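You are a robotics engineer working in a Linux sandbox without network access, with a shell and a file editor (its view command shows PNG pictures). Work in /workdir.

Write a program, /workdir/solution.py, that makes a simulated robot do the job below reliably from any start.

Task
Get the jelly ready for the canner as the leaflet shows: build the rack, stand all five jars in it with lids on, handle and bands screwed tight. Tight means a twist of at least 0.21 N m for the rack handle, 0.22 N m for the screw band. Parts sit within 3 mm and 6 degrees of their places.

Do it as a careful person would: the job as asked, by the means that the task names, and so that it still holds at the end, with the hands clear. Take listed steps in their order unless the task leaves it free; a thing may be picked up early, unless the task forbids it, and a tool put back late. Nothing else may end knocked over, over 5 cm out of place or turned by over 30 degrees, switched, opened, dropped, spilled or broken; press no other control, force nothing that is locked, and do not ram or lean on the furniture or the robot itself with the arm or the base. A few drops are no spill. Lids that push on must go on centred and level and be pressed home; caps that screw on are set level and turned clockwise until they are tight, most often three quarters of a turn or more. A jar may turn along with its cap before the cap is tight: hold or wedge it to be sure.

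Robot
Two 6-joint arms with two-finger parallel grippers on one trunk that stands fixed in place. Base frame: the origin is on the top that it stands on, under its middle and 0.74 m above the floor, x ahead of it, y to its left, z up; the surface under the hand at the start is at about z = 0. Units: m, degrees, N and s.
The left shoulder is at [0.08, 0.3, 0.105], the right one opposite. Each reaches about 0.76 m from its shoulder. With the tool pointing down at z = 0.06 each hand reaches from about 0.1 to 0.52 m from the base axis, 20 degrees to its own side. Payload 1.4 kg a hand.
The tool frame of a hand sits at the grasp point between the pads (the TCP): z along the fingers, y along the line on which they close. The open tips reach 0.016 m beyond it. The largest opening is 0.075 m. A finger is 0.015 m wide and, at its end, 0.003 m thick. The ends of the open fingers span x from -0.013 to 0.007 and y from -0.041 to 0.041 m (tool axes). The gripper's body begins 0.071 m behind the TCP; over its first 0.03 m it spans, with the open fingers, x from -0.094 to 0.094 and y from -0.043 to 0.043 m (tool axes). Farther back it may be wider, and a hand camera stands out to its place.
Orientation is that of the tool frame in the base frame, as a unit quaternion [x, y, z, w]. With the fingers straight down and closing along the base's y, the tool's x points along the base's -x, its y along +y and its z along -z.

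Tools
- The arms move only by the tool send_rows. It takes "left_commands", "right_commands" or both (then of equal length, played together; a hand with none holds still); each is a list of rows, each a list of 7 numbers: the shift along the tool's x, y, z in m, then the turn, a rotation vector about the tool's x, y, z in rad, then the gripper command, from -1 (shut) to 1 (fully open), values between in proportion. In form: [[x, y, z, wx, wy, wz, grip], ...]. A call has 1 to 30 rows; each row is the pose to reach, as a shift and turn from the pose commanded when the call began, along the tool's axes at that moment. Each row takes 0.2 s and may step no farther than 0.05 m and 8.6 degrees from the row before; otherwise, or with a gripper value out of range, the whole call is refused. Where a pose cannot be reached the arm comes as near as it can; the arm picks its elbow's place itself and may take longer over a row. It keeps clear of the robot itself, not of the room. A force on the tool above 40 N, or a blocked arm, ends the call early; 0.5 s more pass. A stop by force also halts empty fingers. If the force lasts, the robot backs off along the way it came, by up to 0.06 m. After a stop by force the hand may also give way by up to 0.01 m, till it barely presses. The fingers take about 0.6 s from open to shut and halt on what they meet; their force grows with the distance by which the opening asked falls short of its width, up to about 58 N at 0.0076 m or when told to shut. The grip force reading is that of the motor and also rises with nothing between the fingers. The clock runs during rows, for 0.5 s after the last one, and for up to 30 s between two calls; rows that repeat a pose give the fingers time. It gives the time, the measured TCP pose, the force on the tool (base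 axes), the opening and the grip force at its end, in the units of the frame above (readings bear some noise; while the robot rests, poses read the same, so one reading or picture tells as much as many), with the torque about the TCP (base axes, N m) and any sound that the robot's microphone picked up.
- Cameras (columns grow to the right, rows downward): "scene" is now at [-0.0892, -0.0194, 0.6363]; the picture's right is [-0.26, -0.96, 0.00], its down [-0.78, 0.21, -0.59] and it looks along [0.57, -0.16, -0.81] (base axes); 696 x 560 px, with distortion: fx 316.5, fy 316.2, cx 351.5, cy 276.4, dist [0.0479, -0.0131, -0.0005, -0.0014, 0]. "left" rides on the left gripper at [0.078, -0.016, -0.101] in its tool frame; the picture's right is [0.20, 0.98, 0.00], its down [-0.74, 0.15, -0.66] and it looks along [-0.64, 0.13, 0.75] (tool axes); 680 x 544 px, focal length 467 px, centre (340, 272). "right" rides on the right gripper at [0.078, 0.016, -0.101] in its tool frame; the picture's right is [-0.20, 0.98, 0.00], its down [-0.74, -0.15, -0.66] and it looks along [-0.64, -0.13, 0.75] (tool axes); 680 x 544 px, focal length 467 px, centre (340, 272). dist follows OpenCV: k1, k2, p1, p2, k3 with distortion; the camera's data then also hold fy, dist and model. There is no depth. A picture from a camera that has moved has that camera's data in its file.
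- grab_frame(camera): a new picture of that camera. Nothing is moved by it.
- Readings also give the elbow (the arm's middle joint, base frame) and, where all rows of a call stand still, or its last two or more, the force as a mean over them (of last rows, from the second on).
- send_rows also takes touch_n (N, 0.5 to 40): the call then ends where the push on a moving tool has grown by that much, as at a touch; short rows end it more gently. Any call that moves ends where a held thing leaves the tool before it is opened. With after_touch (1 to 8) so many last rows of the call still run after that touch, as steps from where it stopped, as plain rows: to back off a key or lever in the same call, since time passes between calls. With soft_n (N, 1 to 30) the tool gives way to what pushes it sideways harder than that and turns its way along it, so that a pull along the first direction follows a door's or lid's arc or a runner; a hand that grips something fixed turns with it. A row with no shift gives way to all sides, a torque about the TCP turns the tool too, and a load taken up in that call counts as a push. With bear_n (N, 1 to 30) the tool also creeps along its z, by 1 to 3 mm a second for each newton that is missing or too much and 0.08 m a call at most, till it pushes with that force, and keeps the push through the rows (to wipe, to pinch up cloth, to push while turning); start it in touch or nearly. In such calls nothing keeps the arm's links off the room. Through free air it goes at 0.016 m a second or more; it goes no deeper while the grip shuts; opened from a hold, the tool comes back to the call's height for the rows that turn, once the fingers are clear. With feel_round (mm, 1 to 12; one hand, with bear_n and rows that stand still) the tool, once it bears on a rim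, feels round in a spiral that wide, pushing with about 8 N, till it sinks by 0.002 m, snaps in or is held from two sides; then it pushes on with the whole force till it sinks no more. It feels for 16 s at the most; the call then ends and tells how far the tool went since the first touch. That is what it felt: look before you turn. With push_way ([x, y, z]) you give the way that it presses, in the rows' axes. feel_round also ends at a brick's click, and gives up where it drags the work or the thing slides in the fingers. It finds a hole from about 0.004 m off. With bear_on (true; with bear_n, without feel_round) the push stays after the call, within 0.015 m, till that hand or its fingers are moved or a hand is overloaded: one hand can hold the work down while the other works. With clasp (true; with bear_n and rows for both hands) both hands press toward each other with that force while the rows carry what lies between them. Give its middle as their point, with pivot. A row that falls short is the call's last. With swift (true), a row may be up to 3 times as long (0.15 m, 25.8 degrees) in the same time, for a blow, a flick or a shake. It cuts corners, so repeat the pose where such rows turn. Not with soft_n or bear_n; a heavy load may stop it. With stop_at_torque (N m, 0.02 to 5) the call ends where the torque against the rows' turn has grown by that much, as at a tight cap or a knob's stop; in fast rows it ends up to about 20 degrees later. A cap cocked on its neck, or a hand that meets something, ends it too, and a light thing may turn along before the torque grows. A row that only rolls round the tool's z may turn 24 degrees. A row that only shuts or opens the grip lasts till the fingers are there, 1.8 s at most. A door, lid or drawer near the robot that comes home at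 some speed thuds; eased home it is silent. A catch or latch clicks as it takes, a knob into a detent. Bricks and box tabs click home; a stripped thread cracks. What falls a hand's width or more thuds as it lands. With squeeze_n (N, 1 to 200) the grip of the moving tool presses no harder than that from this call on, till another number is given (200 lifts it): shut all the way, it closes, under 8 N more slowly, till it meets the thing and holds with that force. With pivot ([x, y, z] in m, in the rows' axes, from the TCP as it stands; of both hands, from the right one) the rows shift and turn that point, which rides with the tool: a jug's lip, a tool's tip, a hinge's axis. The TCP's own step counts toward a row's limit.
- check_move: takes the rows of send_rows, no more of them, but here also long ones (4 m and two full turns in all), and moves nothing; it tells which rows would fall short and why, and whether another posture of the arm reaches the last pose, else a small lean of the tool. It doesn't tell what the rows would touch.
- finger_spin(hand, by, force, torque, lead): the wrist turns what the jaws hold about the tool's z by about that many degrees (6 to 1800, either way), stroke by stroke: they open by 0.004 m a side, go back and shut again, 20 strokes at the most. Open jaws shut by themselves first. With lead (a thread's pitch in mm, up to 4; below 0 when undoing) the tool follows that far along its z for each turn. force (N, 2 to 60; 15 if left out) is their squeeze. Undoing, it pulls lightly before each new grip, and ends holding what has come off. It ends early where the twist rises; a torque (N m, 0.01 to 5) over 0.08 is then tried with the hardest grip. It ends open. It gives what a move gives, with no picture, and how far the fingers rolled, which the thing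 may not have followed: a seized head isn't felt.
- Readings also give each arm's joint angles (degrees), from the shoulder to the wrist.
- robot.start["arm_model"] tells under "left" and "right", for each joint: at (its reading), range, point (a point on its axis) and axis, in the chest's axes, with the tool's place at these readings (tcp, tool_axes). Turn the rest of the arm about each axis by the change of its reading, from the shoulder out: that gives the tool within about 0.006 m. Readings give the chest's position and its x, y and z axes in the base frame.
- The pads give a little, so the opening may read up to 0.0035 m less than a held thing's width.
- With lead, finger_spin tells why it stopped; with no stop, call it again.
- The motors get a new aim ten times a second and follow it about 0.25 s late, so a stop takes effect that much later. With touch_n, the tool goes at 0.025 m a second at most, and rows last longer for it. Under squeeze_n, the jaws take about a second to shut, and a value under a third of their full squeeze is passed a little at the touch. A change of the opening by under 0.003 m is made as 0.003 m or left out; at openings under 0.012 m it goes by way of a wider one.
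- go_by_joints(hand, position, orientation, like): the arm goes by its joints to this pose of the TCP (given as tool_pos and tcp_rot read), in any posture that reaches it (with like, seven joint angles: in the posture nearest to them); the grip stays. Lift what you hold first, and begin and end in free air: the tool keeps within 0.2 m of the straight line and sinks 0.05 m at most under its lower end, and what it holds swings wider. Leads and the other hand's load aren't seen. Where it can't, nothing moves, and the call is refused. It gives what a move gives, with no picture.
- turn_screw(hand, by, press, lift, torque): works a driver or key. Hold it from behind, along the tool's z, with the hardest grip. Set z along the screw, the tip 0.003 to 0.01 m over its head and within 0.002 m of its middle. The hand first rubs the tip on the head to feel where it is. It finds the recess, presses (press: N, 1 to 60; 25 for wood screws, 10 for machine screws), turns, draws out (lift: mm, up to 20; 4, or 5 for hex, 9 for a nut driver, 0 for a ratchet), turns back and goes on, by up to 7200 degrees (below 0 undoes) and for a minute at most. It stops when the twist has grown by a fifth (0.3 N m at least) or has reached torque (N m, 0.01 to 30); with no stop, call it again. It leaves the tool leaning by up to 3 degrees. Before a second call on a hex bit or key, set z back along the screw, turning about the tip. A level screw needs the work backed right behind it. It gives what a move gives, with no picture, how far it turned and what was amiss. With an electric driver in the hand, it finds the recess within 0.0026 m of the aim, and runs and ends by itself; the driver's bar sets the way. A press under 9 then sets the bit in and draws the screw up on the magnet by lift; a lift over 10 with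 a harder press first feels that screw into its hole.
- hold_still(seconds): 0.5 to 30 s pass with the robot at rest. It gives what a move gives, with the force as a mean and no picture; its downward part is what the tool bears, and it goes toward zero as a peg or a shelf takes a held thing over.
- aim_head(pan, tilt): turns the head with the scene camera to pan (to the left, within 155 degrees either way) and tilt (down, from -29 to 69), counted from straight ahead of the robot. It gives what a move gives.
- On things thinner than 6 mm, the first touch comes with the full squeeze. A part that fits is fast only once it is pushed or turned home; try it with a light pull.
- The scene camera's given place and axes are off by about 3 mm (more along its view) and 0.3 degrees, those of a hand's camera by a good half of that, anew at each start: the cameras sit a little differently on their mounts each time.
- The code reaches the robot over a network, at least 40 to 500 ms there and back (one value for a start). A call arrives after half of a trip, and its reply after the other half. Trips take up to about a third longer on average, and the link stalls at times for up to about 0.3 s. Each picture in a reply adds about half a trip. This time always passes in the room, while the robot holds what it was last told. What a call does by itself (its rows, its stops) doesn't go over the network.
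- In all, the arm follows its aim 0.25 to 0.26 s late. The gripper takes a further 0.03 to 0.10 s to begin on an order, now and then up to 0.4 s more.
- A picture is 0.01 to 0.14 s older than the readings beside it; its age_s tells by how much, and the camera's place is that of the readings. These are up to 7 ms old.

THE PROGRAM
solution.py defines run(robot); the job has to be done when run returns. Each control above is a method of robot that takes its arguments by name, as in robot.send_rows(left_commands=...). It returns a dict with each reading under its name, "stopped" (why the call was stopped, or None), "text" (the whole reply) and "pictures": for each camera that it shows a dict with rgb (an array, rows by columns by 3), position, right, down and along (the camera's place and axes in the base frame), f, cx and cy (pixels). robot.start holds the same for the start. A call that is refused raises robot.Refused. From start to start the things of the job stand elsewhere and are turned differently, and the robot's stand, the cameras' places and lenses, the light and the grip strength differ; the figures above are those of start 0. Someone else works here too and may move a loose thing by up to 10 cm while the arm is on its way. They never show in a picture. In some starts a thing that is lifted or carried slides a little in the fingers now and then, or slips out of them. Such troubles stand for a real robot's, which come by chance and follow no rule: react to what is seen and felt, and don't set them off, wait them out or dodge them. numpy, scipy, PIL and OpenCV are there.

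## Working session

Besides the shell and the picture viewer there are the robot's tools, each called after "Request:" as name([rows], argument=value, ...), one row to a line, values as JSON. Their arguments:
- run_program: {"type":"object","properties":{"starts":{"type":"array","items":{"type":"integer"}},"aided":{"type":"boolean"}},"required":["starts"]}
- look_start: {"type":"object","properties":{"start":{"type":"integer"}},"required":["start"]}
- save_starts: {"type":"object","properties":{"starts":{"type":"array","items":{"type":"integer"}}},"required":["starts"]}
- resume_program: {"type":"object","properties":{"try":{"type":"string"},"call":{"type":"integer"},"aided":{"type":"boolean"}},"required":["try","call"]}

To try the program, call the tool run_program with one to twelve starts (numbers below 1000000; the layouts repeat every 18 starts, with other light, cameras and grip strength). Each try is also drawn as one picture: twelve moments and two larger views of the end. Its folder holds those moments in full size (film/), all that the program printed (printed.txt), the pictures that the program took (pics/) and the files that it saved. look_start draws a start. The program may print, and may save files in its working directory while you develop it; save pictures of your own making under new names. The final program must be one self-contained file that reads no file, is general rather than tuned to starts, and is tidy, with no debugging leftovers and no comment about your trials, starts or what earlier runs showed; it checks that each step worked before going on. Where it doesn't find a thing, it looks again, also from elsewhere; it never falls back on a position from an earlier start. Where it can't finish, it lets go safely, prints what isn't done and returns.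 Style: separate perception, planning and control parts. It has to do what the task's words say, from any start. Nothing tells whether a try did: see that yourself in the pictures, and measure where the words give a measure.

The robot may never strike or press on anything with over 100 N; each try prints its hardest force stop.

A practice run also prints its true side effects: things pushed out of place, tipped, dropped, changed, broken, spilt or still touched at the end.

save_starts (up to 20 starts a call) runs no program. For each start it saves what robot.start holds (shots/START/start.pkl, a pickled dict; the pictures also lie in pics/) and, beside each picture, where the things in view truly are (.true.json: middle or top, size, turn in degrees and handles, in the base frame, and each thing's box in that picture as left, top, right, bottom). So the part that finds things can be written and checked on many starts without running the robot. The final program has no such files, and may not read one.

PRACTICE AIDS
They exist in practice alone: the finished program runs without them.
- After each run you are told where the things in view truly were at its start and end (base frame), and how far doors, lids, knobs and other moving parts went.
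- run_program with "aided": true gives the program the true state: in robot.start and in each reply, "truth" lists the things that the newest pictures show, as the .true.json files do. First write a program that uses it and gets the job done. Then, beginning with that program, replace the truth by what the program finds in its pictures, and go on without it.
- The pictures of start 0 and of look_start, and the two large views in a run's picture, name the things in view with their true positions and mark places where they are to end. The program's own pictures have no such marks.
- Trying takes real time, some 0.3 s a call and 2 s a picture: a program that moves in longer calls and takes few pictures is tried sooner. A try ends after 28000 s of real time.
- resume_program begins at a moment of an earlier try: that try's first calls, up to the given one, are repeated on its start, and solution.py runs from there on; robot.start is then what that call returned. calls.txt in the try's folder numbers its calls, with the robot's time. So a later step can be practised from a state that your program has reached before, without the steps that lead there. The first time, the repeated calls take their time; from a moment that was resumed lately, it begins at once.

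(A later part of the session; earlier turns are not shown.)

```bash
cd /workdir; cat dev/src/41_hand* 
```

```text
# ---------------------------------------------------------------------------
# Control: what a hand can do with a part
# ---------------------------------------------------------------------------

HARDEST_GRIP = 60
HANDLE_TWIST, BAND_TWIST = 0.3, 0.35    # N m as felt, well over what counts as tight

# A band goes on near side first: its tilt, and its shift away from the camera and up, from over the lid.
BAND_WAY = ((BAND_TILT, -0.0025, 0.008), (BAND_TILT, -0.0025, 0.0008), (BAND_TILT, 0.0025, 0.0005),
            (0, 0.002, -0.003), (0, 0, -0.007))


class Hand(Arm):
    def __init__(self, link, side, world):
        super().__init__(link, side)
        self.world = world
        self.cargo, self.grip = None, None    # the part that it holds, in tool axes, and how

    @property
    def foot(self):
        return self.cargo.frame[:3, 3]

    @property
    def carried(self):
        return self.tool @ self.cargo.frame

    @property
    def mover(self):
        return Mover(self.model, self.grip.width if self.cargo else self.opening, self.cargo)

    def holds(self, grip):
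        return abs(self.width + 0.001 - grip.width) < 0.0035

    # Getting about

    def go(self, tool, room=None):
        """Goes to a pose by a free route."""
        legs = self.mover.route(self.tool, tool, room or Room(self.world.columns()))
        if legs is None:
            raise Setback(f'the {self.side} arm finds no free way')
        note('go', legs=[len(leg) for leg in legs], to=tool)  #dev
        for leg in legs:
            self.drive(leg, len(leg) / (3.5 if self.cargo else 4.5))
            if np.abs(self.q - leg[-1]).max() > 0.04:
                note('ASTRAY', by=np.degrees(self.q - leg[-1]))  #dev
                self.reset_aim()
                self.drive([self.q, leg[-1]], 2)

    def park(self):
        if travel(self.tool, parked(self.side)) > 0.08:
            self.go(parked(self.side))

    def retreat(self, far=0.035):
        """Draws the fingers back along their length, as far as the arm can."""
        for tool in (backed(self.tool, far * share) for share in (1, 0.7, 0.4)):
            if self.model.joints(tool, 0) is not None:
                return self.move(tool)

    # Taking up and setting down

    def close_on(self, part, grip, tool, squeeze):
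        """Goes the last of the way and grips. Returns the part's pose in tool axes."""
        for _ in range(2):
            self.move(tool, 0.01)
            if np.linalg.norm(gap(self.tool, tool)[:3]) < 0.002:
                break
        before = self.tool  #dev
        self.shut(squeeze)
        note('shut', width=self.width * 1e3, miss=gap(tool, before), moved=gap(before, self.tool))  #dev
        if not self.holds(grip):
            raise Setback(f'the fingers missed the {part.kind.name}')
        held = inverse(self.tool) @ part.frame
        return shifted(held, -apply(held, grip.height * UP) * (0, 1, 0))

    def take(self, part, grip, tool, backs=(APPROACH, APPROACH / 2)):
        """Comes up to a part, looking at it from these distances, and grips it."""
        self.opening = grip.opening
        self.go(backed(tool, backs[0]))
        for count in range(5):
            before, seen = part.frame, locate(self.look(), self.world, part, 0.008 if count else 0.02)
            if seen is None:
                self.world.lose(part)
                raise Setback(f'the {part.kind.name} is not where it was')
            part.frame, part.sure, tool = seen, True, seen @ inverse(before) @ tool
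            if seen[:3, 2] @ before[:3, 2] < 0.85 or part.kind is LID and seen[2, 3] < before[2, 3] - 0.006:
                raise Setback(f'the {part.kind.name} lies otherwise than it seemed to')
            if count >= len(backs) - 1 and distance(*(apply(f, grip.height * UP) for f in (before, seen))) < 0.004:
                break
            room = Room(self.world.columns(part))
            if part in self.world.loose and self.mover.crowding(backed(tool, 0, 0.004), room)[0] > 1:
                better = stance(self.model, part.kind, grip, Spot(seen), inverse(seen) @ tool, room)[1]
                tool = tool if better is None else better
            self.go(backed(tool, backs[min(count + 1, len(backs) - 1)]))
        self.cargo, self.grip = Part(part.kind, self.close_on(part, grip, tool, grip.squeeze)), grip
        self.load = part.kind.weight
        self.world.take(part)

    def lift(self):
        """Raises the cargo from where it stood or lay, and clear of the stud or the rings if that was in the rack."""
        if self.world.in_rack(self.carried[:3, 3]):
            self.move(backed(self.tool, 0, max(self.cargo.kind.entry + HOVER - self.carried[2, 3], 0.01)), 0.008)
        else:
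            self.move(lifted(self.carried, self.tool), 0.012)

    def see_cargo(self):
        """Looks how the cargo sits in the fingers. Returns the view with the cargo masked, or None if that's hidden."""
        view = self.look()
        if not self.holds(self.grip):
            raise Setback(f'the {self.cargo.kind.name} has slipped')
        hide_nearer(view, [part for part in self.world.racked() if part.kind is HANDLE], self.carried[:3, 3])
        if (held := locate_in_hand(view, self.tool, self.cargo, self.grip)) is None:
            return None
        self.cargo.frame = held
        hide_part(view, Part(self.cargo.kind, self.carried))
        return view

    def over(self, frame, height):
        """The tool's pose from which the shoulder alone would lower the cargo by this height into that pose."""
        q = self.model.joints(frame @ inverse(self.cargo.frame), 0)
        if q is None:
            raise Setback(f'the place for the {self.cargo.kind.name} is out of reach')
        return forward(self.side, self.landing(q, self.foot, frame[2, 3] + height))

    def facing(self, spot, room):
        """The pose that the cargo is to take at a spot: that way round which suits the arm."""
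        tool = stance(self.model, self.cargo.kind, self.grip, spot, inverse(self.cargo.frame), room)[1]
        if tool is None:
            raise Setback(f'no room to put the {self.cargo.kind.name} down')
        return tool @ self.cargo.frame

    def let_go(self):
        self.cargo, self.load = None, 0.0
        self.press(0)
        self.open(self.grip.opening)
        self.retreat()

    def set_down(self, spot):
        """Brings the cargo to a resting spot and lowers it till it stands."""
        kind, frame = self.cargo.kind, self.facing(spot, Room(self.world.columns()))
        self.go(self.over(frame, 0.025))
        self.see_cargo()
        self.move(self.over(frame, HOVER))
        self.lower(self.foot, frame[2, 3] - 0.008)
        note('set down', at=self.carried, truth=(kind, frame))  #dev
        self.world.loose.append(Part(kind, frame, sure=True))
        self.let_go()

    def abandon(self):
        """Lowers the cargo onto whatever is below it and lets go."""
        with suppress(Setback):
            self.lower(self.foot, -0.005, touch_n=6)
        self.let_go()

    # Putting into the rack

    def aim_at(self, place, spin):
        """Hovers with the cargo till it and its place show in line. Returns the pose in which it is to enter."""
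        world, kind = self.world, self.cargo.kind
        rise, hover = pose(place=(kind.entry - kind.seat) * UP), HOVER + 0.006 * (kind is BAND)
        entry = world.rack @ world.seat(kind, place) @ rise @ spin
        for count in range(5):
            tool = self.over(entry, hover)
            if travel(self.tool, tool) > 0.03:
                self.go(tool)
            else:
                self.move(tool)
            if (view := self.see_cargo()) is None or (seat := locate_seat(view, world, kind, place)) is None:
                hover += 0.005
                continue
            entry = levelled(seat @ rise) @ spin
            miss = gap(forward(self.side, self.landing(self.q, self.foot, entry[2, 3])) @ self.cargo.frame, entry)
            note('aim', miss=miss)  #dev
            if count > 2 or np.linalg.norm(miss[:3]) < 0.0025 and np.linalg.norm(miss[3:]) < 0.03:
                return entry
        raise Setback(f"the {kind.name} or its place doesn't show")

    def feel_down(self, entry, depth):
        """Lowers the cargo through its entry pose, by that depth at most. Returns how far it has gone in."""
        self.trim(self.foot, entry[:3, 3], self.cargo.kind.slack)
        sunk = entry[2, 3] - self.lower(self.foot, entry[2, 3] - depth)
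        note('lowered', sunk=1e3 * sunk, off=1e3 * (self.carried - entry)[:2, 3], truth=(self.cargo.kind, entry))  #dev
        return sunk

    def slide_in(self, entry):
        """Lowers the cargo onto the stud or into its ring. Returns whether it went all the way."""
        depth = self.cargo.kind.entry - self.cargo.kind.seat
        if self.feel_down(entry, 0.01) < 0.005:
            return False
        self.move(shifted(entry, -depth * UP) @ inverse(self.cargo.frame), 0.006)
        self.press(3)
        note('slid', above=1e3 * (self.carried[2, 3] - entry[2, 3] + depth))  #dev
        if self.carried[2, 3] < entry[2, 3] - depth + 0.0035:
            return True
        self.move(backed(entry @ inverse(self.cargo.frame), 0, 0.005), 0.006)
        return False

    def lay_on(self, entry):
        """Lowers the lid till it, or a fingertip beside it, is on the jar's rim. Returns whether that is so."""
        return self.feel_down(entry, 0.006) > -0.004

    def start_on(self, entry):
        """Sets the handle on the stud and gives it a first turn. Returns whether it stands on the thread."""
        self.feel_down(entry, 0.009)
        self.turn(entry, -FIRST_TURN, push=-5 * UP)
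        self.press(1)
        rack = None if (view := self.see_cargo()) is None else locate_rack(view, self.world)
        stud = entry[:3, 3] if rack is None else apply(rack, STUD_TOP * UP)
        note('turned on', foot=(self.carried[:3, 3] - stud) * 1e3, truth=(HANDLE, entry))  #dev
        if distance(self.carried[:3, 3], stud) < 0.002:
            return True
        self.turn(entry, FIRST_TURN + 0.1, push=0 * UP)
        return False

    def tilt_on(self, entry):
        """Works the band over its lid. Returns whether it has sunk onto the jar's thread."""
        level = entry @ inverse(self.cargo.frame)
        away = np.cross(level[:3, 1], UP)
        keys = [shifted(tipped(level, entry[:3, 3], tilt), out * away + up * UP) for tilt, out, up in BAND_WAY]
        self.move(keys[0], 0.01)
        for start, end in zip(keys, keys[1:]):
            self.pass_through([blend(start, end, part) for part in (0.25, 0.5, 0.75, 1)])
        note('tilted on', foot=1e3 * (self.carried - entry)[:3, 3], truth=(BAND, entry))  #dev
        return self.carried[2, 3] < entry[2, 3] - 0.0045

    def put_in(self, place, room):
        """Brings the cargo to its place in the rack and lets go once it sits there."""
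        world, kind = self.world, self.cargo.kind
        seat = world.rack @ world.seat(kind, place)
        spin = inverse(seat) @ self.facing(Spot(seat, place), room)
        enter = {HANDLE: self.start_on, LID: self.lay_on, BAND: self.tilt_on}.get(kind, self.slide_in)
        for _ in range(4):
            if enter(self.aim_at(place, spin)):
                world.put(kind, place)
                return self.let_go()
            self.move(forward(self.side, self.landing(self.q, self.foot, self.carried[2, 3] + 0.012)), 0.006)
        raise Setback(f"the {kind.name} doesn't go into its place")

    # Screwing

    def sight(self, part, place):
        """Looks where a part in the rack stands now. Returns whether it shows."""
        if (seen := locate_racked(self.look(), self.world, part.kind.shape, part.frame, place)) is not None:
            part.frame = pose(part.frame[:3, :3], seen[:3, 3])
        return seen is not None

    def stroke(self, part, hold, halts, push):
        """Grips a part in the rack and turns it clockwise, halting at these angles to feel the twist.

        Lets go and returns True as soon as that has been high twice; else it turns back for the next stroke."""
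        grip, made, high = part.kind.grips[0], 0, 0
        self.close_on(part, grip, part.frame @ hold, HARDEST_GRIP)
        start = self.tool
        for angle in halts:
            self.turn(part.frame, made - angle, turned(start, part.frame, -made), -push * UP)
            made, high = angle, (high + 1) * (self.twist_about(part.frame) > HANDLE_TWIST)
            note('stroke', deg=np.degrees(made), z=part.frame[2, 3] * 1e3, twist=self.twist_about(part.frame), force=self.force, truth=(part.kind, part.frame), truth2=('plate', part.frame))  #dev
            if high == 2:
                break
        self.press(0)
        self.open(grip.width + TURNING_PLAY)
        if high < 2:
            self.turn(part.frame, made, backed(turned(part.frame @ hold, part.frame, -made), 0.008))
        return high == 2


def wring(twister, holder):
    """Turns the band of a jar that both hands hold till both feel it tight. Returns whether they did."""
    for _ in range(14):
        start, jar = twister.tool, twister.carried
        idle = np.array([hand.twist_about(jar) for hand in (twister, holder)])
        for angle in np.linspace(0, TWIST, 12)[1:]:
            twister.pass_through([turned(start, jar, -angle)], 0 * UP)
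            felt = np.abs([hand.twist_about(jar) for hand in (twister, holder)] - idle)
            note('wring', deg=np.degrees(angle), felt=felt, idle=idle, force=np.r_[twister.force, holder.force], w=1e3 * np.array([twister.width, holder.width]), truth=(BAND, jar), truth2=(JAR, jar))  #dev
            if felt.min() > BAND_TWIST:
                twister.press(0)
                return True
        twister.press(0)
        twister.open(twister.grip.width + TURNING_PLAY)
        twister.move(start)
        twister.shut(HARDEST_GRIP)
    return False
```

```bash
cd /workdir; cat dev/src/50_job*; cat dev/watch.py; cat dev/lib.py
```

```text
# ---------------------------------------------------------------------------
# The job
# ---------------------------------------------------------------------------

ATTEMPTS, MOST_SETBACKS = 6, 40    # for one step in a row, and in all
FREE_RUN, MOST_RUN = np.radians([1100, 2400])    # turning of the handle: till it may get tight, and at most
RUN_DOWN = np.radians(450)    # what a band takes from the top of its thread to the lid


class Job:
    def __init__(self, robot):
        self.link, self.world = Link(robot), World()
        self.hands = {side: Hand(self.link, side, self.world) for side in SIDES}
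        self.head_home = self.head = tuple(robot.start['head pan, tilt'])
        self.setbacks = 0
        self.shunned = Counter()    # extra costs of the grasps that have failed

    @property
    def planner(self):
        return Planner(self.world, {side: hand.model for side, hand in self.hands.items()}, self.shunned)

    def use(self, side):
        """One hand, with the other out of its way."""
        self.hands[opposite(side)].park()
        return self.hands[side]

    # Looking about

    def head_view(self, pan=0, tilt=0):
        aim = self.head_home[0] + pan, min(self.head_home[1] + tilt, 68)
        if aim != self.head:
            self.head = aim
            self.link.call('aim_head', pan=aim[0], tilt=aim[1])
        view = View(self.link.picture('scene'))
        hide_robot(view, self.hands.values())
        return view

    def head_views(self):
        yield from (self.head_view(*aim) for aim in ((0, 0), (30, 8), (-30, 8), (0, -15)))

    def hand_views(self, side, tools, room):
        for tool in tools:
            if self.hands[side].mover.crowding(tool, room)[0] < 2:
                self.use(side).go(tool, room)
                yield self.hands[side].look()

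    def rack_views(self):
        """Views of the rack by the nearer hand."""
        middle = self.world.rack[:3, 3]
        side = min(SIDES, key=lambda side: distance(BASES[side], middle))
        yield from self.hand_views(side, plate_lookouts(self.hands[side].model, middle), Room(self.world.columns()))

    def all_views(self):
        """Views of the table, the likeliest to show something new first."""
        heads = self.head_views()
        for chosen, count in ((slice(1), 1), (slice(1, None), 3)):
            for hand in self.hands.values():
                hand.park()
            yield from itertools.islice(heads, count)
            for side, hand in self.hands.items():
                yield from self.hand_views(side, list(lookouts(hand.model))[chosen], Room(self.world.columns()))
        yield from self.rack_views()

    def search(self, kinds):
        """Looks about till no part of these kinds is missing."""
        views = self.all_views()
        while any(map(self.world.missing, kinds)):
            if (view := next(views, None)) is None:
                self.world.ghosts.clear()
                break
            self.world.update(view)
            note('survey', world=self.world)  #dev

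    def find_rack(self):
        """Looks afresh where the rack stands and how it is turned. Returns the view that showed it."""
        for hand in self.hands.values():
            hand.park()
        self.world.follow_plate(self.head_view())
        for view in self.rack_views():
            if locate_rack(view, self.world, wide=True) is not None:
                return view
        raise Setback("the rack doesn't show")

    # Getting ready

    def clear_view(self):
        """Lifts the hands and swings the arms aside."""
        for swing in (0, 1):
            for hand in self.hands.values():
                q = solve_joints(hand.side, parked(hand.side)) * (swing, 1, 1, 1, 1, 1)
                hand.drive([hand.q, q], 5 + 9 * swing)

    def find_table(self):
        for view in self.head_views():
            if self.world.find_furniture(view):
                self.world.update(view)
                note('survey', world=self.world)  #dev
                return
        raise Setback("the rack plate, the mats or the leaflet don't show")

    def calibrate(self):
        """Finds out, by looking at the plate in several postures, where the hands and their cameras truly are."""
        middle, sightings, mounts = self.world.rack[:3, 3], [], {}
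        room = Room([(outline, radius + 0.015, height + 0.025) for outline, radius, height in self.world.columns()])
        for side, hand in self.hands.items():
            views, count = [], len(sightings)
            for view in self.hand_views(side, plate_lookouts(hand.model, middle), room):
                views.append(view)
                if sighting := sight_plate(view, middle):
                    read = solve_joints(side, view.told @ inverse(camera_mount(side)))
                    sightings.append(dict(side=side, read=read, ways=hand.ways.copy(), plate=sighting[0]))
            hand.go(parked(side), room)
            mounts[side] = find_mount(side, views) if len(sightings) > count + 3 else None
            if mounts[side] is None:
                self.find_table()
                raise Setback(f"the {side} hand's camera doesn't show the plate and the fingers well enough")
        models, plate, errors = calibrate(sightings, mounts, middle)
        note('calibrated', errors=errors * 1e3, moved=(plate[:2, 3] - middle[:2]) * 1e3, truth=('plate', plate))  #dev
        if errors.max() > 0.004:
            self.find_table()
            raise Setback('the sightings of the plate disagree')
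        for side, hand in self.hands.items():
            hand.model = models[side]
        self.world.rack = plate @ RACK_ON_PLATE

    # The steps of the leaflet

    def install(self, kind):
        """Gets one more part of a kind into the rack, by way of resting spots if need be."""
        world = self.world
        for _ in range(5):
            world.update(self.head_view())
            self.search([kind])
            if (hop := self.planner.next_hop(kind, world.open_places(kind))) is None:
                world.doubt(kind)
                raise Setback(f'no {kind.name} is within reach')
            note('HOP', kind.name, hop=hop)  #dev
            hand, hop.part.frame, place = self.use(hop.side), hop.frame, hop.spot.place
            with self.trying(kind, hop.side, hop.lean):
                hand.take(hop.part, hop.grip, hop.tool)
                hand.lift()
                if place is None:
                    hand.set_down(hop.spot)
                else:
                    hand.put_in(place, self.planner.seat_room(kind, place))
                    return self.check_seat(hand.look(), kind, place)
        raise Setback(f'the {kind.name} gets no nearer to its place')

    @contextmanager
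    def trying(self, *grasp_key):
        """Makes a grasp less likely to be chosen again if what is done with it fails."""
        try:
            yield
        except Setback:
            self.shunned[grasp_key] += 0.6
            raise

    def check_seat(self, view, kind, place):
        """Makes sure that a part sits well in the rack. One that doesn't counts as loose again."""
        world = self.world
        off = measure_seated(view, world, kind, place)
        note('SEATED', kind.name, place=place, off=off, truth=(kind, world.rack @ world.seat(kind, place)), truth2=(JAR if kind in (LID, BAND) else 'plate', world.rack @ world.seat(kind, place)))  #dev
        clamped = kind.count == 1 and (HANDLE, 0) in world.placed
        if not clamped and not sits_well(kind, off):
            world.unseat(kind, place)
            raise Setback(f"the {kind.name} doesn't sit well")

    def reach_for(self, kind, place):
        """Brings a hand to a part in the rack that is to be turned.

        Returns the hand, the part, the tool's pose in its frame and the angle of a stroke."""
        part = Part(kind, self.world.rack @ self.world.placed[kind, place])
        if (turning := self.planner.turning(kind, place, part.frame)) is None:
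            raise Setback(f'no room to turn the {kind.name}')
        side, tool, angle = turning
        note('TURNING', side, deg=np.degrees(angle), q=np.degrees(solve_joints(side, tool)))  #dev
        hand = self.use(side)
        hand.opening = kind.grips[0].width + TURNING_PLAY
        hold = inverse(part.frame) @ tool
        for back in (0.025, 0.01):
            hand.go(backed(part.frame @ hold, back))
            if not hand.sight(part, place):
                raise Setback(f"the {kind.name} doesn't show in its place")
        return hand, part, hold, angle

    def tighten_handle(self, place):
        """Screws the handle down, feeling for the twist, and bearing on the plate so that it doesn't turn along."""
        hand, part, hold, angle = self.reach_for(HANDLE, place)
        while self.world.handle_turn < MOST_RUN:
            near_end = self.world.handle_turn + angle > FREE_RUN
            halts = np.linspace(0, angle, int(angle / 0.18) + 2 if near_end else 3)[1:]
            self.world.handle_turn += angle
            if hand.stroke(part, hold, halts, 14 if near_end else 6):
                note('HANDLE TIGHT', total=np.degrees(self.world.handle_turn))  #dev
                self.world.tight.add((HANDLE, place))
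                hand.retreat(0.025)
                return self.check_seat(self.find_rack(), DIVIDER, place)
            hand.sight(part, place)
        raise Setback("the handle doesn't get tight")

    def run_down(self, place):
        """Screws a band down as far as it goes before the jar turns along."""
        hand, part, hold, angle = self.reach_for(BAND, place)
        count, top = int(np.ceil(RUN_DOWN / angle)), part.frame[2, 3]
        for done in range(1, 2 * count):
            hand.stroke(part, hold, [RUN_DOWN / count], 8)
            hand.sight(part, place)
            if done >= count and part.frame[2, 3] < max(top - 0.0028, JAR.seat + BAND_ON_JAR + 0.001):
                note('RUN DOWN', top=1e3 * top, now=1e3 * part.frame[2, 3], strokes=done)  #dev
                self.world.seal(place, part.frame)
                return hand.retreat(0.025)
        self.world.unseat(BAND, place)
        raise Setback("the band hasn't caught its thread")

    def tighten_band(self, place):
        """Lifts a jar by its band, tightens that while the other hand holds the glass, and stands the jar back."""
        world = self.world
        jar = Part(SEALED_JAR, world.rack @ world.placed[SEALED_JAR, place])
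        room = self.planner.seat_room(SEALED_JAR, place)
        for side, lean, tool in self.planner.lifts(place)[:5]:
            if meeting := self.planner.meeting(side, inverse(tool) @ jar.frame, room):
                break
        else:
            raise Setback('the hands find no place to meet')
        note('LIFT', side, lean=lean, q=np.degrees(solve_joints(side, tool)), meet=meeting[0] @ inverse(tool) @ jar.frame)  #dev
        twister, holder = self.use(side), self.hands[opposite(side)]
        with self.trying(SEALED_JAR, side, lean):
            twister.take(jar, SEALED_JAR.grips[0], tool, (0.03,))
            del world.placed[SEALED_JAR, place]
            twister.lift()
            twister.go(meeting[0])
            self.hold_glass(holder, twister, meeting[1])
            if not wring(twister, holder):
                raise Setback("the band doesn't get tight")
            world.tight.add((SEALED_JAR, place))
            self.withdraw(holder)
            twister.put_in(place, room)
        self.check_seat(twister.look(), SEALED_JAR, place)

    def hold_glass(self, holder, carrier, hold):
        """Grips the jar that the other hand carries."""
        carrier.see_cargo()
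        jar = Part(SEALED_JAR, carrier.carried)
        holder.opening = GLASS_GRIP.opening
        holder.go(backed(jar.frame @ hold, APPROACH), self.room_beside(carrier))
        for back in (APPROACH / 2, 0):
            if (seen := locate_carried(holder.look(), carrier, jar.frame)) is not None:
                jar.frame = seen
            if back:
                holder.move(backed(jar.frame @ hold, back))
        holder.close_on(jar, GLASS_GRIP, jar.frame @ hold, GLASS_GRIP.squeeze)

    def room_beside(self, hand):
        return Room(self.world.columns(), hand.mover.body(hand.tool, hand.q))

    def withdraw(self, hand):
        """Takes an empty hand away from whatever it is at, and parks it."""
        if travel(hand.tool, parked(hand.side)) > 0.08:
            if hand.opening < hand.width - 0.003:
                hand.press(0)
                hand.open(min(hand.width + 0.02, FULL_OPENING))
            hand.retreat(APPROACH)
            hand.go(parked(hand.side), self.room_beside(self.hands[opposite(hand.side)]))

    # Setbacks

    def recover(self):
        """Sets down what a hand still holds and gets both arms out of the way."""
        for hand in self.hands.values():
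            if hand.cargo and hand.opening:
                hand.shut(hand.grip.squeeze)
            if hand.cargo and not hand.holds(hand.grip):
                self.world.upset.add(hand.cargo.kind)
                hand.cargo, hand.load = None, 0.0
        for hand in sorted(self.hands.values(), key=lambda hand: hand.cargo is not None):
            if hand.cargo:
                with suppress(Setback):
                    hand.lift()
                if (spot := self.planner.nearest_rest(hand.side, hand.cargo, hand.grip)) is None:
                    raise Setback(f'no room to set the {hand.cargo.kind.name} down')
                hand.set_down(spot)
            self.withdraw(hand)

    def attempt(self, step, *arguments):
        """Tries a step. Returns whether it has worked."""
        try:
            step(*arguments)
        except Setback as setback:
            self.setbacks += 1
            print(f'Setback: {setback}.')
            note('SETBACK', str(setback), trace=True)  #dev
            return False
        return True

    def persist(self, step):
        return any(self.attempt(step) for _ in range(ATTEMPTS))

    def steps_left(self):
        """The steps that can be taken now, in the leaflet's order."""
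        screwing = {HANDLE: self.tighten_handle, BAND: self.run_down, SEALED_JAR: self.tighten_band}
        for kind in (SEALED_JAR, *KINDS):
            yield from ((screwing[kind], place) for place in self.world.not_tight(kind))
            if self.world.open_places(kind):
                yield self.install, kind

    def work(self):
        self.clear_view()
        if not (self.persist(self.find_table) and self.persist(self.calibrate)):
            return
        self.attempt(self.search, KINDS)
        failures = Counter()
        while step := next((step for step in self.steps_left() if failures[step] < ATTEMPTS), None):
            if self.attempt(*step):
                del failures[step]
                continue
            failures[step] += 1
            if self.setbacks > MOST_SETBACKS or not self.persist(self.recover):
                return
            if failures[step] % 2 == 0:
                self.attempt(self.find_rack)

    def finish(self):
        """Lets go, clears the hands and says what is left undone."""
        if self.world.rack is not None and not self.attempt(self.recover):
            for hand in self.hands.values():
                if hand.cargo:
                    self.attempt(hand.abandon)
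            self.attempt(self.recover)
        undone = self.world.undone()
        print('Not done: ' + '; '.join(undone) + '.' if undone else 'The rack is built and all five jars are sealed.')


def run(robot):
    job = Job(robot)
    watch(job)  #dev
    job.attempt(job.work)
    job.finish()

# ---- development only ----
import pickle, time, traceback
np.set_printoptions(precision=2, suppress=True, linewidth=220)
TRUE_NAMES = {'jar': 'jelly', 'sealed jar': 'jelly'}
class Watch:
    log = []; truth = []; t = 0; ncall = 0; npic = 0; job = None; lines = []; t0 = time.time(); marks = []
def _fmt(k, v):
    if k in ('truth', 'truth2'):
        kind, F = v; name = kind if isinstance(kind, str) else TRUE_NAMES.get(kind.name, kind.name)
        c = F[:3, 3] if isinstance(kind, str) else Part(kind, F).middle
        ts = sorted([t for t in Watch.truth if name in t['name']], key=lambda t: distance(t['centre'], c))[:1]
        return ''.join('T[%s %+.0f,%+.0f z%.0f y%d t%d]' % (name[:3], *((np.array(t['centre']) - c)[:2] * 1e3), 1e3 * t['foot_top_z'][0], t['yaw'], t['tilt']) for t in ts)
    if k == 'hop':
        held = inverse(v.tool) @ v.frame
        return '%s grip%d lean%.0f from %s to %s %s cost %.1f q%s' % (v.side, v.part.kind.grips.index(v.grip), np.degrees(np.arctan2(-held[0, 2], -held[2, 2])), _fmt('', v.frame), v.spot.place, _fmt('', v.spot.frame), v.cost, np.degrees(solve_joints(v.side, v.tool)).round().astype(int))
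    if k == 'world':
        return ' '.join('%s%s(%.0f,%.0f)' % (p.kind.name[0], '' if p.upright else '_', *p.middle[:2] * 1e3) for p in v.loose)
    if k == 'trace': return ' < '.join('%s:%d' % (f.name, f.lineno) for f in traceback.extract_tb(__import__('sys').exc_info()[2])[::-1])
    if isinstance(v, np.ndarray) and v.shape == (4, 4): return '(%.0f,%.0f,%.1f t%.0f)' % (*v[:3, 3] * 1e3, np.degrees(np.arccos(np.clip(v[2, 2], -1, 1))))
    if isinstance(v, np.ndarray) and v.shape == (6,) and k in ('moved', 'miss', 'off'): return '%s=(%.1f %.1f %.1f|%.1f %.1f %.1f)' % (k, *v[:3] * 1e3, *np.degrees(v[3:]))
    if isinstance(v, np.ndarray): return '%s=[%s]' % (k, ' '.join(('%.1f' if np.abs(v).max() > 2 else '%.2f') % x for x in v.ravel()))
    return '%s=%.2f' % (k, v) if isinstance(v, float) else '%s=%s' % (k, v)
def note(*words, **kw):
    line = '%5.0f #%d p%d ' % (Watch.t, Watch.ncall, Watch.npic) + ' '.join(words) + ' ' + ' '.join(_fmt(k, v) for k, v in kw.items())
    Watch.lines.append(line)
    if Watch.job:
        with open('notes.txt', 'a') as f: f.write(line + '\n')
def dump_world(w):
    P = lambda p: (p.kind.name, p.frame.copy(), p.sure)
    return dict(mats=w.mats, leaflet=w.leaflet, rack=w.rack, cloth=w.cloth, pucks=list(w.pucks), loose=[P(p) for p in w.loose], ghosts=[P(p) for p in w.ghosts],
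                placed={(k.name, p): f for (k, p), f in w.placed.items()}, tight={(k.name, p) for k, p in w.tight}, sealed=set(w.sealed), upset={k.name for k in w.upset})
class Spy:
    def __init__(s, robot): s._r = robot; s.start = robot.start; s.Refused = robot.Refused
    def __getattr__(s, name):
        f = getattr(s._r, name)
        def g(**kw):
            r = f(**kw); Watch.ncall += 1; Watch.t = r.get('t', Watch.t)
            if r.get('truth') is not None: Watch.truth = r['truth']
            if r.get('sound'): note('SOUND', str(r['sound']))
            if r.get('pictures'):
                Watch.npic += 1; job = Watch.job
                Watch.log.append(dict(npic=Watch.npic, ncall=Watch.ncall, t=Watch.t, truth=r.get('truth'), pic={c: {k: v for k, v in p.items() if k != 'rgb'} for c, p in r['pictures'].items()}, world=dump_world(job.world),
                    state={side: dict(tool=h.tool, q=h.q, cam=h.tool @ h.model.mount, width=h.width, values=h.model.values, cargo=h.cargo and (h.cargo.kind.name, h.cargo.frame.copy(), h.cargo.kind is SEALED_JAR)) for side, h in job.hands.items()}))
                if Watch.npic % 20 == 0: pickle.dump(Watch.log, open('log.pkl', 'wb'))
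            return r
        return g
def watch(job):
    Watch.job = job; job.link.robot = Spy(job.link.robot)
_run = run
def run(robot):
    try: _run(robot)
    finally:
        pickle.dump(Watch.log, open('log.pkl', 'wb')); print('t=%.0f calls=%d pics=%d real=%.0f' % (Watch.t, Watch.ncall, Watch.npic, time.time() - Watch.t0))
import sys, glob, os, pickle, cv2, numpy as np
np.set_printoptions(precision=3,suppress=True,linewidth=190)
exec(''.join(open(f).read() for f in sorted(glob.glob('/workdir/dev/src/*.py'))))
def load(run):
    run=sorted(glob.glob(f'/workdir/runs/{run}*'))[0]
    log=pickle.load(open(run+'/log.pkl','rb'))
    fs=sorted([f for f in glob.glob(f'{run}/pics/*.png') if not os.path.basename(f).startswith('000_')],key=lambda f:int(os.path.basename(f).split('_')[0]))
    pics=[e for e in log if 'pic' in e]
    fs=fs[len(fs)-len(pics):]
    for e,f in zip(pics,fs):
        e['cam']=list(e['pic'])[0]; e['p']=e['pic'][e['cam']]; e['file']=f
    return log,[None]+pics
def picture(e): return dict(e['p'],rgb=cv2.imread(e['file'])[:,:,::-1].copy())
def view_of(e):
    v=View(picture(e),e['state'][e['cam']]['cam'] if e['cam']!='scene' and 'state' in e else None)
    return v
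def grid(ims,cols,out):
    ims=list(ims)
    while len(ims)%cols: ims.append(np.zeros_like(ims[0]))
    cv2.imwrite(f'/workdir/tmp/{out}.png',np.vstack([np.hstack(ims[i:i+cols]) for i in range(0,len(ims),cols)])[:,:,::-1])
def show(v,items,Z=3,S=110,c=None,asp=.7):
    P=[trace(v,sh,F)[1] for sh,F in items]; c=np.vstack(P).mean(0).round() if c is None else np.array(c)
    im=cv2.warpAffine(v.rgb,np.array([[Z,0,-Z*(c[0]-S)+(Z-1)/2],[0,Z,-Z*(c[1]-S*asp)+(Z-1)/2]],float),(int(2*S*Z),int(2*asp*S*Z)),flags=cv2.INTER_CUBIC)
    for px,col in zip(P,((0,0,255),(0,255,0),(255,0,255),(0,255,255))*9):
        for p in px: cv2.circle(im,tuple(((p-(c-(S,S*asp)))*Z+(Z-1)/2).round().astype(int)),2 if Z>2 else 1,col,-1)
    return im
def hview(e):
    v=view_of(e); st=e['state'][e['cam']]; hide_hand(v,st['tool'],st['width']); return v,st['tool']
def world_of(e):
    w=World(); d=e['world']; K={k.name:k for k in KINDS+(SEALED_JAR,)}
    w.mats,w.leaflet,w.rack,w.cloth,w.pucks=d['mats'],d['leaflet'],d['rack'],d['cloth'],d['pucks']
    w.loose=[Part(K[n],F,s) for n,F,s in d['loose']]; w.ghosts=[Part(K[n],F,s) for n,F,s in d['ghosts']]
    w.placed={(K[n],p):F for (n,p),F in d['placed'].items()}; w.tight={(K[n],p) for n,p in d['tight']}; w.sealed=d.get('sealed',set()); w.upset={K[n] for n in d.get('upset',())}
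    return w
def note(*a,**k): pass
def loose_of(w,kind,near=None):
    ps=[p for p in w.loose if p.kind is kind]
    return ps[0] if near is None else min(ps,key=lambda p:distance(p.middle,near))
def tru(e,name): return [(t['centre'],t['yaw'],t['tilt']) for t in e['truth'] if name in t['name']]
```

```bash
cd /workdir; cat dev/dry.py; ls runs | tail -20; cat tmp/d1.py; cat tmp/sub.py; nproc; free -m
```

```text
import sys; __name__='x'; sys.modules['x']=sys.modules['__main__']; exec(open('/workdir/dev/sv1.py').read())
PARK={s:forward(s,np.radians([sg*100,10,-15,-15,0,0])) for s,sg in (('left',1),('right',-1))}
def build(st):
    w,d,v=surveyed(st); w.rack=pose(rot(UP*np.radians([t for t in LAY[st] if 'plate' in t['name']][0]['yaw']+90)),w.rack[:3,3]*(1,1,0))
    for kind in (SPACER,BAND,LID):
        for t in LAY[st]:
            if NM[kind.name] in t['name']:
                c=np.array(t['centre']); 
                if kind is SPACER:
                    w.loose=[p for p in w.loose if p.kind is not SPACER]
                    w.loose.append(Part(kind,shifted(pose() if t['tilt']<45 else lying(.013,.01,[t['yaw']+90])[0],c*(1,1,0)+w.ground(c)*UP)))
                elif all(distance(c,p.middle)>.03 for p in w.loose if p.kind is kind) and sum(p.kind is kind for p in w.loose)<5: w.loose.append(Part(kind,pose(place=c*(1,1,0)+w.ground(c,.02)*UP)))
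    for p in w.loose:
        if p.kind is LID: p.frame=pose(place=p.frame[:3,3]*(1,1,0)+.019*UP); w.pucks.append(p.frame[:3,3])
        elif p.upright and abs(w.inside_mat(p.frame[:3,3]))>.03 and p.kind is not SPACER: p.frame=pose(rot(UP*bearing(p.frame[:3,0])),p.frame[:3,3]*(1,1,0)+w.ground(p.frame[:3,3])*UP)
    return w
def dry(st,kinds=KINDS):
    w=build(st); models={s:ArmModel(s,camera_mount(s)) for s in SIDES}; P=Planner(w,models); out=''; T={'plan':0,'route':0,'turn':0,'meet':0}
    def route(side,a,b,room,width,cargo=None,tag=''):
        t=time.time(); r=Mover(models[side],width,cargo).route(a,b,room); T['route']+=time.time()-t
        if not r: pickle.dump((side,a,b,room,width,cargo),open(f'/workdir/tmp/nr_{st}_{kind.name}_{tag}.pkl','wb'))
        return '' if r else f' NOROUTE({tag})'
    for kind in kinds:
        out+=' | '+kind.name[0].upper()
        for n in range(14):
            places=[k for k in range(kind.count) if (kind,k) not in w.placed]
            if not places or not any(p.kind is kind for p in w.loose): break
            t=time.time(); hop=P.next_hop(kind,places); T['plan']+=time.time()-t
            if hop is None: out+=' NONE'; break
            part=hop.part; held=inverse(hop.tool)@hop.frame; g=hop.grip
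            lean=np.degrees(np.arctan2(-held[0,2],-held[2,2]))
            out+=' %s%d%s(%.0f)'%(hop.side[0]+'s'*kind.grips.index(g),round(lean),'>' if hop.spot.place is not None else '^' if hop.spot.frame[2,2]>.7 else '_',hop.cost)
            room=Room(w.columns(part)); out+=route(hop.side,PARK[hop.side],backed(hop.tool,APPROACH),Room(w.columns()),g.opening,tag='to')
            w.loose.remove(part); seat=hop.spot.place is not None
            room=P.seat_room(kind,hop.spot.place) if seat else Room(w.columns())
            c,tool=stance(models[hop.side],kind,g,hop.spot,inverse(held),room)
            out+=route(hop.side,backed(hop.tool,.015,.02),backed(tool,0,kind.entry-kind.seat+HOVER if seat else .025),Room(w.columns()),g.width,hull_points(kind,held),'carry')
            if seat: w.placed[kind,hop.spot.place]=inverse(w.rack)@hop.spot.frame
            else: w.loose.append(Part(kind,hop.spot.frame))
            out+=route(hop.side,backed(tool,.035),PARK[hop.side],Room(w.columns()),g.opening,tag='back')
            if seat and kind in (HANDLE,BAND):
                t=time.time(); r=P.turning(kind,hop.spot.place,hop.spot.frame); T['turn']+=time.time()-t
                out+=' NOTURN' if r is None else '[%s%.0f]'%(r[0][0],np.degrees(r[2]))
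            if seat and kind is BAND:
                t=time.time(); k=hop.spot.place; room=P.seat_room(JAR,k); F=w.rack@w.placed[JAR,k]; ok=' NOMEET'
                for i,(side,tool) in enumerate(P.lifts(k)[:3]):
                    held=inverse(tool)@F; m=P.meeting(side,held,room)
                    if m:
                        o=SIDES[side=='left']; mv=Mover(models[side],.05,hull_points(SEALED_JAR,held))
                        ok='{%d}'%i+route(side,backed(tool,0,.03+HOVER),m[0],room,.05,hull_points(SEALED_JAR,held),'meet')
                        ok+=route(o,PARK[o],backed(m[1],APPROACH),Room(w.columns(),mv.body(m[0],solve_joints(side,m[0]))),.075,tag='hold'); break
                out+=ok; T['meet']+=time.time()-t
    print(st,out,{k:round(v) for k,v in T.items()},flush=True)
if len(sys.argv)>1:
    for st in map(int,sys.argv[1:]): dry(st)
025_start2
026_start2
026_start5
027_start2
027_start4
028_start2
029_start2
030_start2
031_start2
032_start2
033_start2
034_start2
035_start2
036_start2
036_start5
037_start0
037_start1
037_start2
037_start5
038_start2
exec(open('/workdir/dev/lib.py').read())
import time
log,P=load('037_start1')
e=P[192]; w=world_of(e); st=e['state']
models={s:ArmModel(s,camera_mount(s),st[s]['values']) for s in SIDES}
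tw=st['left']; held=tw['cargo'][1]
pl=Planner(w,models)
e0=P[191]
t=time.time(); m=pl.meeting('left',held,pl.seat_room(JAR,w.lifted)); print(time.time()-t, m[0], m[1])
jar=tw['tool']@held
hold=m[1]
mv=Mover(models['left'],0.0495,Part(SEALED_JAR,held))
room=Room(w.columns(),mv.body(tw['tool'],tw['q']))
H=Mover(models['right'],0.075)
goal=backed(jar@hold,APPROACH)
print('jar',jar); print('goal',goal, H.crowding(goal,room), H.crowding(goal,Room(w.columns())))
print('start',st['right']['tool'],np.degrees(st['right']['q']),H.crowding(st['right']['tool'],room))
print(np.degrees(H.crowding(goal,room)[1]))
t=time.time(); r=H.route(st['right']['tool'],goal,room); print(r and [len(x) for x in r],time.time()-t)
t=time.time(); r=H.route(st['right']['tool'],goal,Room(w.columns())); print(r and [len(x) for x in r],time.time()-t)
for b in (0,.02,.04,.06,.08,.1,.13): 
    g=backed(jar@hold,b); c,q=H.crowding(g,room); print(b,c,q is not None and np.degrees(q), room.bodies.query(H.body(g,q))[0].min() if q is not None else None)
def sub(f,a,b,n=1):
    p='/workdir/dev/src/'+f if not f.startswith('/') else f; s=open(p).read(); assert s.count(a)>=1,(f,a); open(p,'w').write(s.replace(a,b) if n==0 else s.replace(a,b,n))
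def between(f,a,b,new):
    p='/workdir/dev/src/'+f if not f.startswith('/') else f; s=open(p).read(); i=s.index(a); j=s.index(b,i+1) if b else len(s); open(p,'w').write(s[:i]+new+s[j:])
2
               total        used        free      shared  buff/cache   available
Mem:            3984         321        3596          13         294        3662
Swap:              0           0           0
```

```bash
cd /workdir; cat dev/sv1.py; cat dev/scenes.py; ls shots | head -30; ls tmp | wc -l
```

```text
exec(open('/workdir/dev/lib.py').read()); exec(open('/workdir/dev/scenes.py').read())
import time, types
NM={'divider':'divider','handle':'handle','jar':'jelly','lid':'lid','band':'band','spacer':'spacer'}
def fake_arms(deg): 
    out=[]
    for s,sg in (('left',1),('right',-1)):
        q=np.radians([sg*deg,10,-15,-15,0,0]); out.append(types.SimpleNamespace(side=s,q=q,tool=forward(s,q)))
    return out
def surveyed(st,tag='park'):
    v=scene_views(st)[tag]; hide_robot(v,fake_arms({'up':0,'right2':63}.get(tag,114.6))); w=World()
    if not w.find_furniture(v): return None,None,v
    return w,w.update(v),v
if __name__=='__main__':
  ims=[]
  for st in range(18):
   s=f'{st}'
   for tag in ('park','left','right'):
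    t0=time.time(); w,d,v=surveyed(st,tag)
    if w is None: s+=' || none'; continue
    s+=' || %s %.1fs cloth%d doubt %s'%(tag,time.time()-t0,len(w.cloth),[k.name for k in d])
    for p in w.loose:
        e=min(distance(p.middle,t['centre']) for t in LAY[st] if NM[p.kind.name] in t['name'])
        if e>.025 and (p.kind is not BAND or sum('band' in t['name'] for t in LAY[st])==5): s+=' %s@%.0f,%.0f'%(p.kind.name,*(p.middle[:2]-OFF[st])*1e3)
    if tag=='park': im=v.rgb.copy(); im[v.hidden>0]//=2; ims.append(im[100:420])
   print(s)
  grid(ims[10:18],2,'out')
def scene_views(st):
    run=('007' if st<9 else '008')+f'_start{st}'
    run=f'/workdir/runs/{run}'
    log=pickle.load(open(run+'/log.pkl','rb')); P=[e for e in log if 'pic' in e]
    fs=sorted([f for f in glob.glob(f'{run}/pics/*.png') if not os.path.basename(f).startswith('000_')],key=lambda f:int(os.path.basename(f).split('_')[0]))
    out={}
    for e,f in zip(P,fs):
        v=View(dict(e['pic']['scene'],rgb=cv2.imread(f)[:,:,::-1].copy())); v.e=e; out[e['tag']]=v
    return out
def ortho(v,z=.005,res=.002,x=(.72,-.05),y=(.8,-.75)):
    X,Y=np.meshgrid(np.arange(x[0],x[1],-res),np.arange(y[0],y[1],-res),indexing='ij')
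    px=v.project(np.dstack([X,Y,X*0+z])); return cv2.remap(v.rgb,px.astype(np.float32),None,cv2.INTER_CUBIC)
OFF={0:(0,0),1:(0,.35),2:(0,.05),3:(0,.35),4:(0,.05),5:(0,.35),6:(0,.05),7:(0,0),8:(0,.45),9:(0,.05),10:(0,0),11:(0,0),12:(-.05,.2),13:(0,.05),14:(0,.05),15:(0,.25),16:(0,.35),17:(0,.05)}
LAY=pickle.load(open('/workdir/tmp/layouts.pkl','rb'))
0
1
10
11
12
13
14
15
16
17
2
3
4
5
6
7
8
9
44
```

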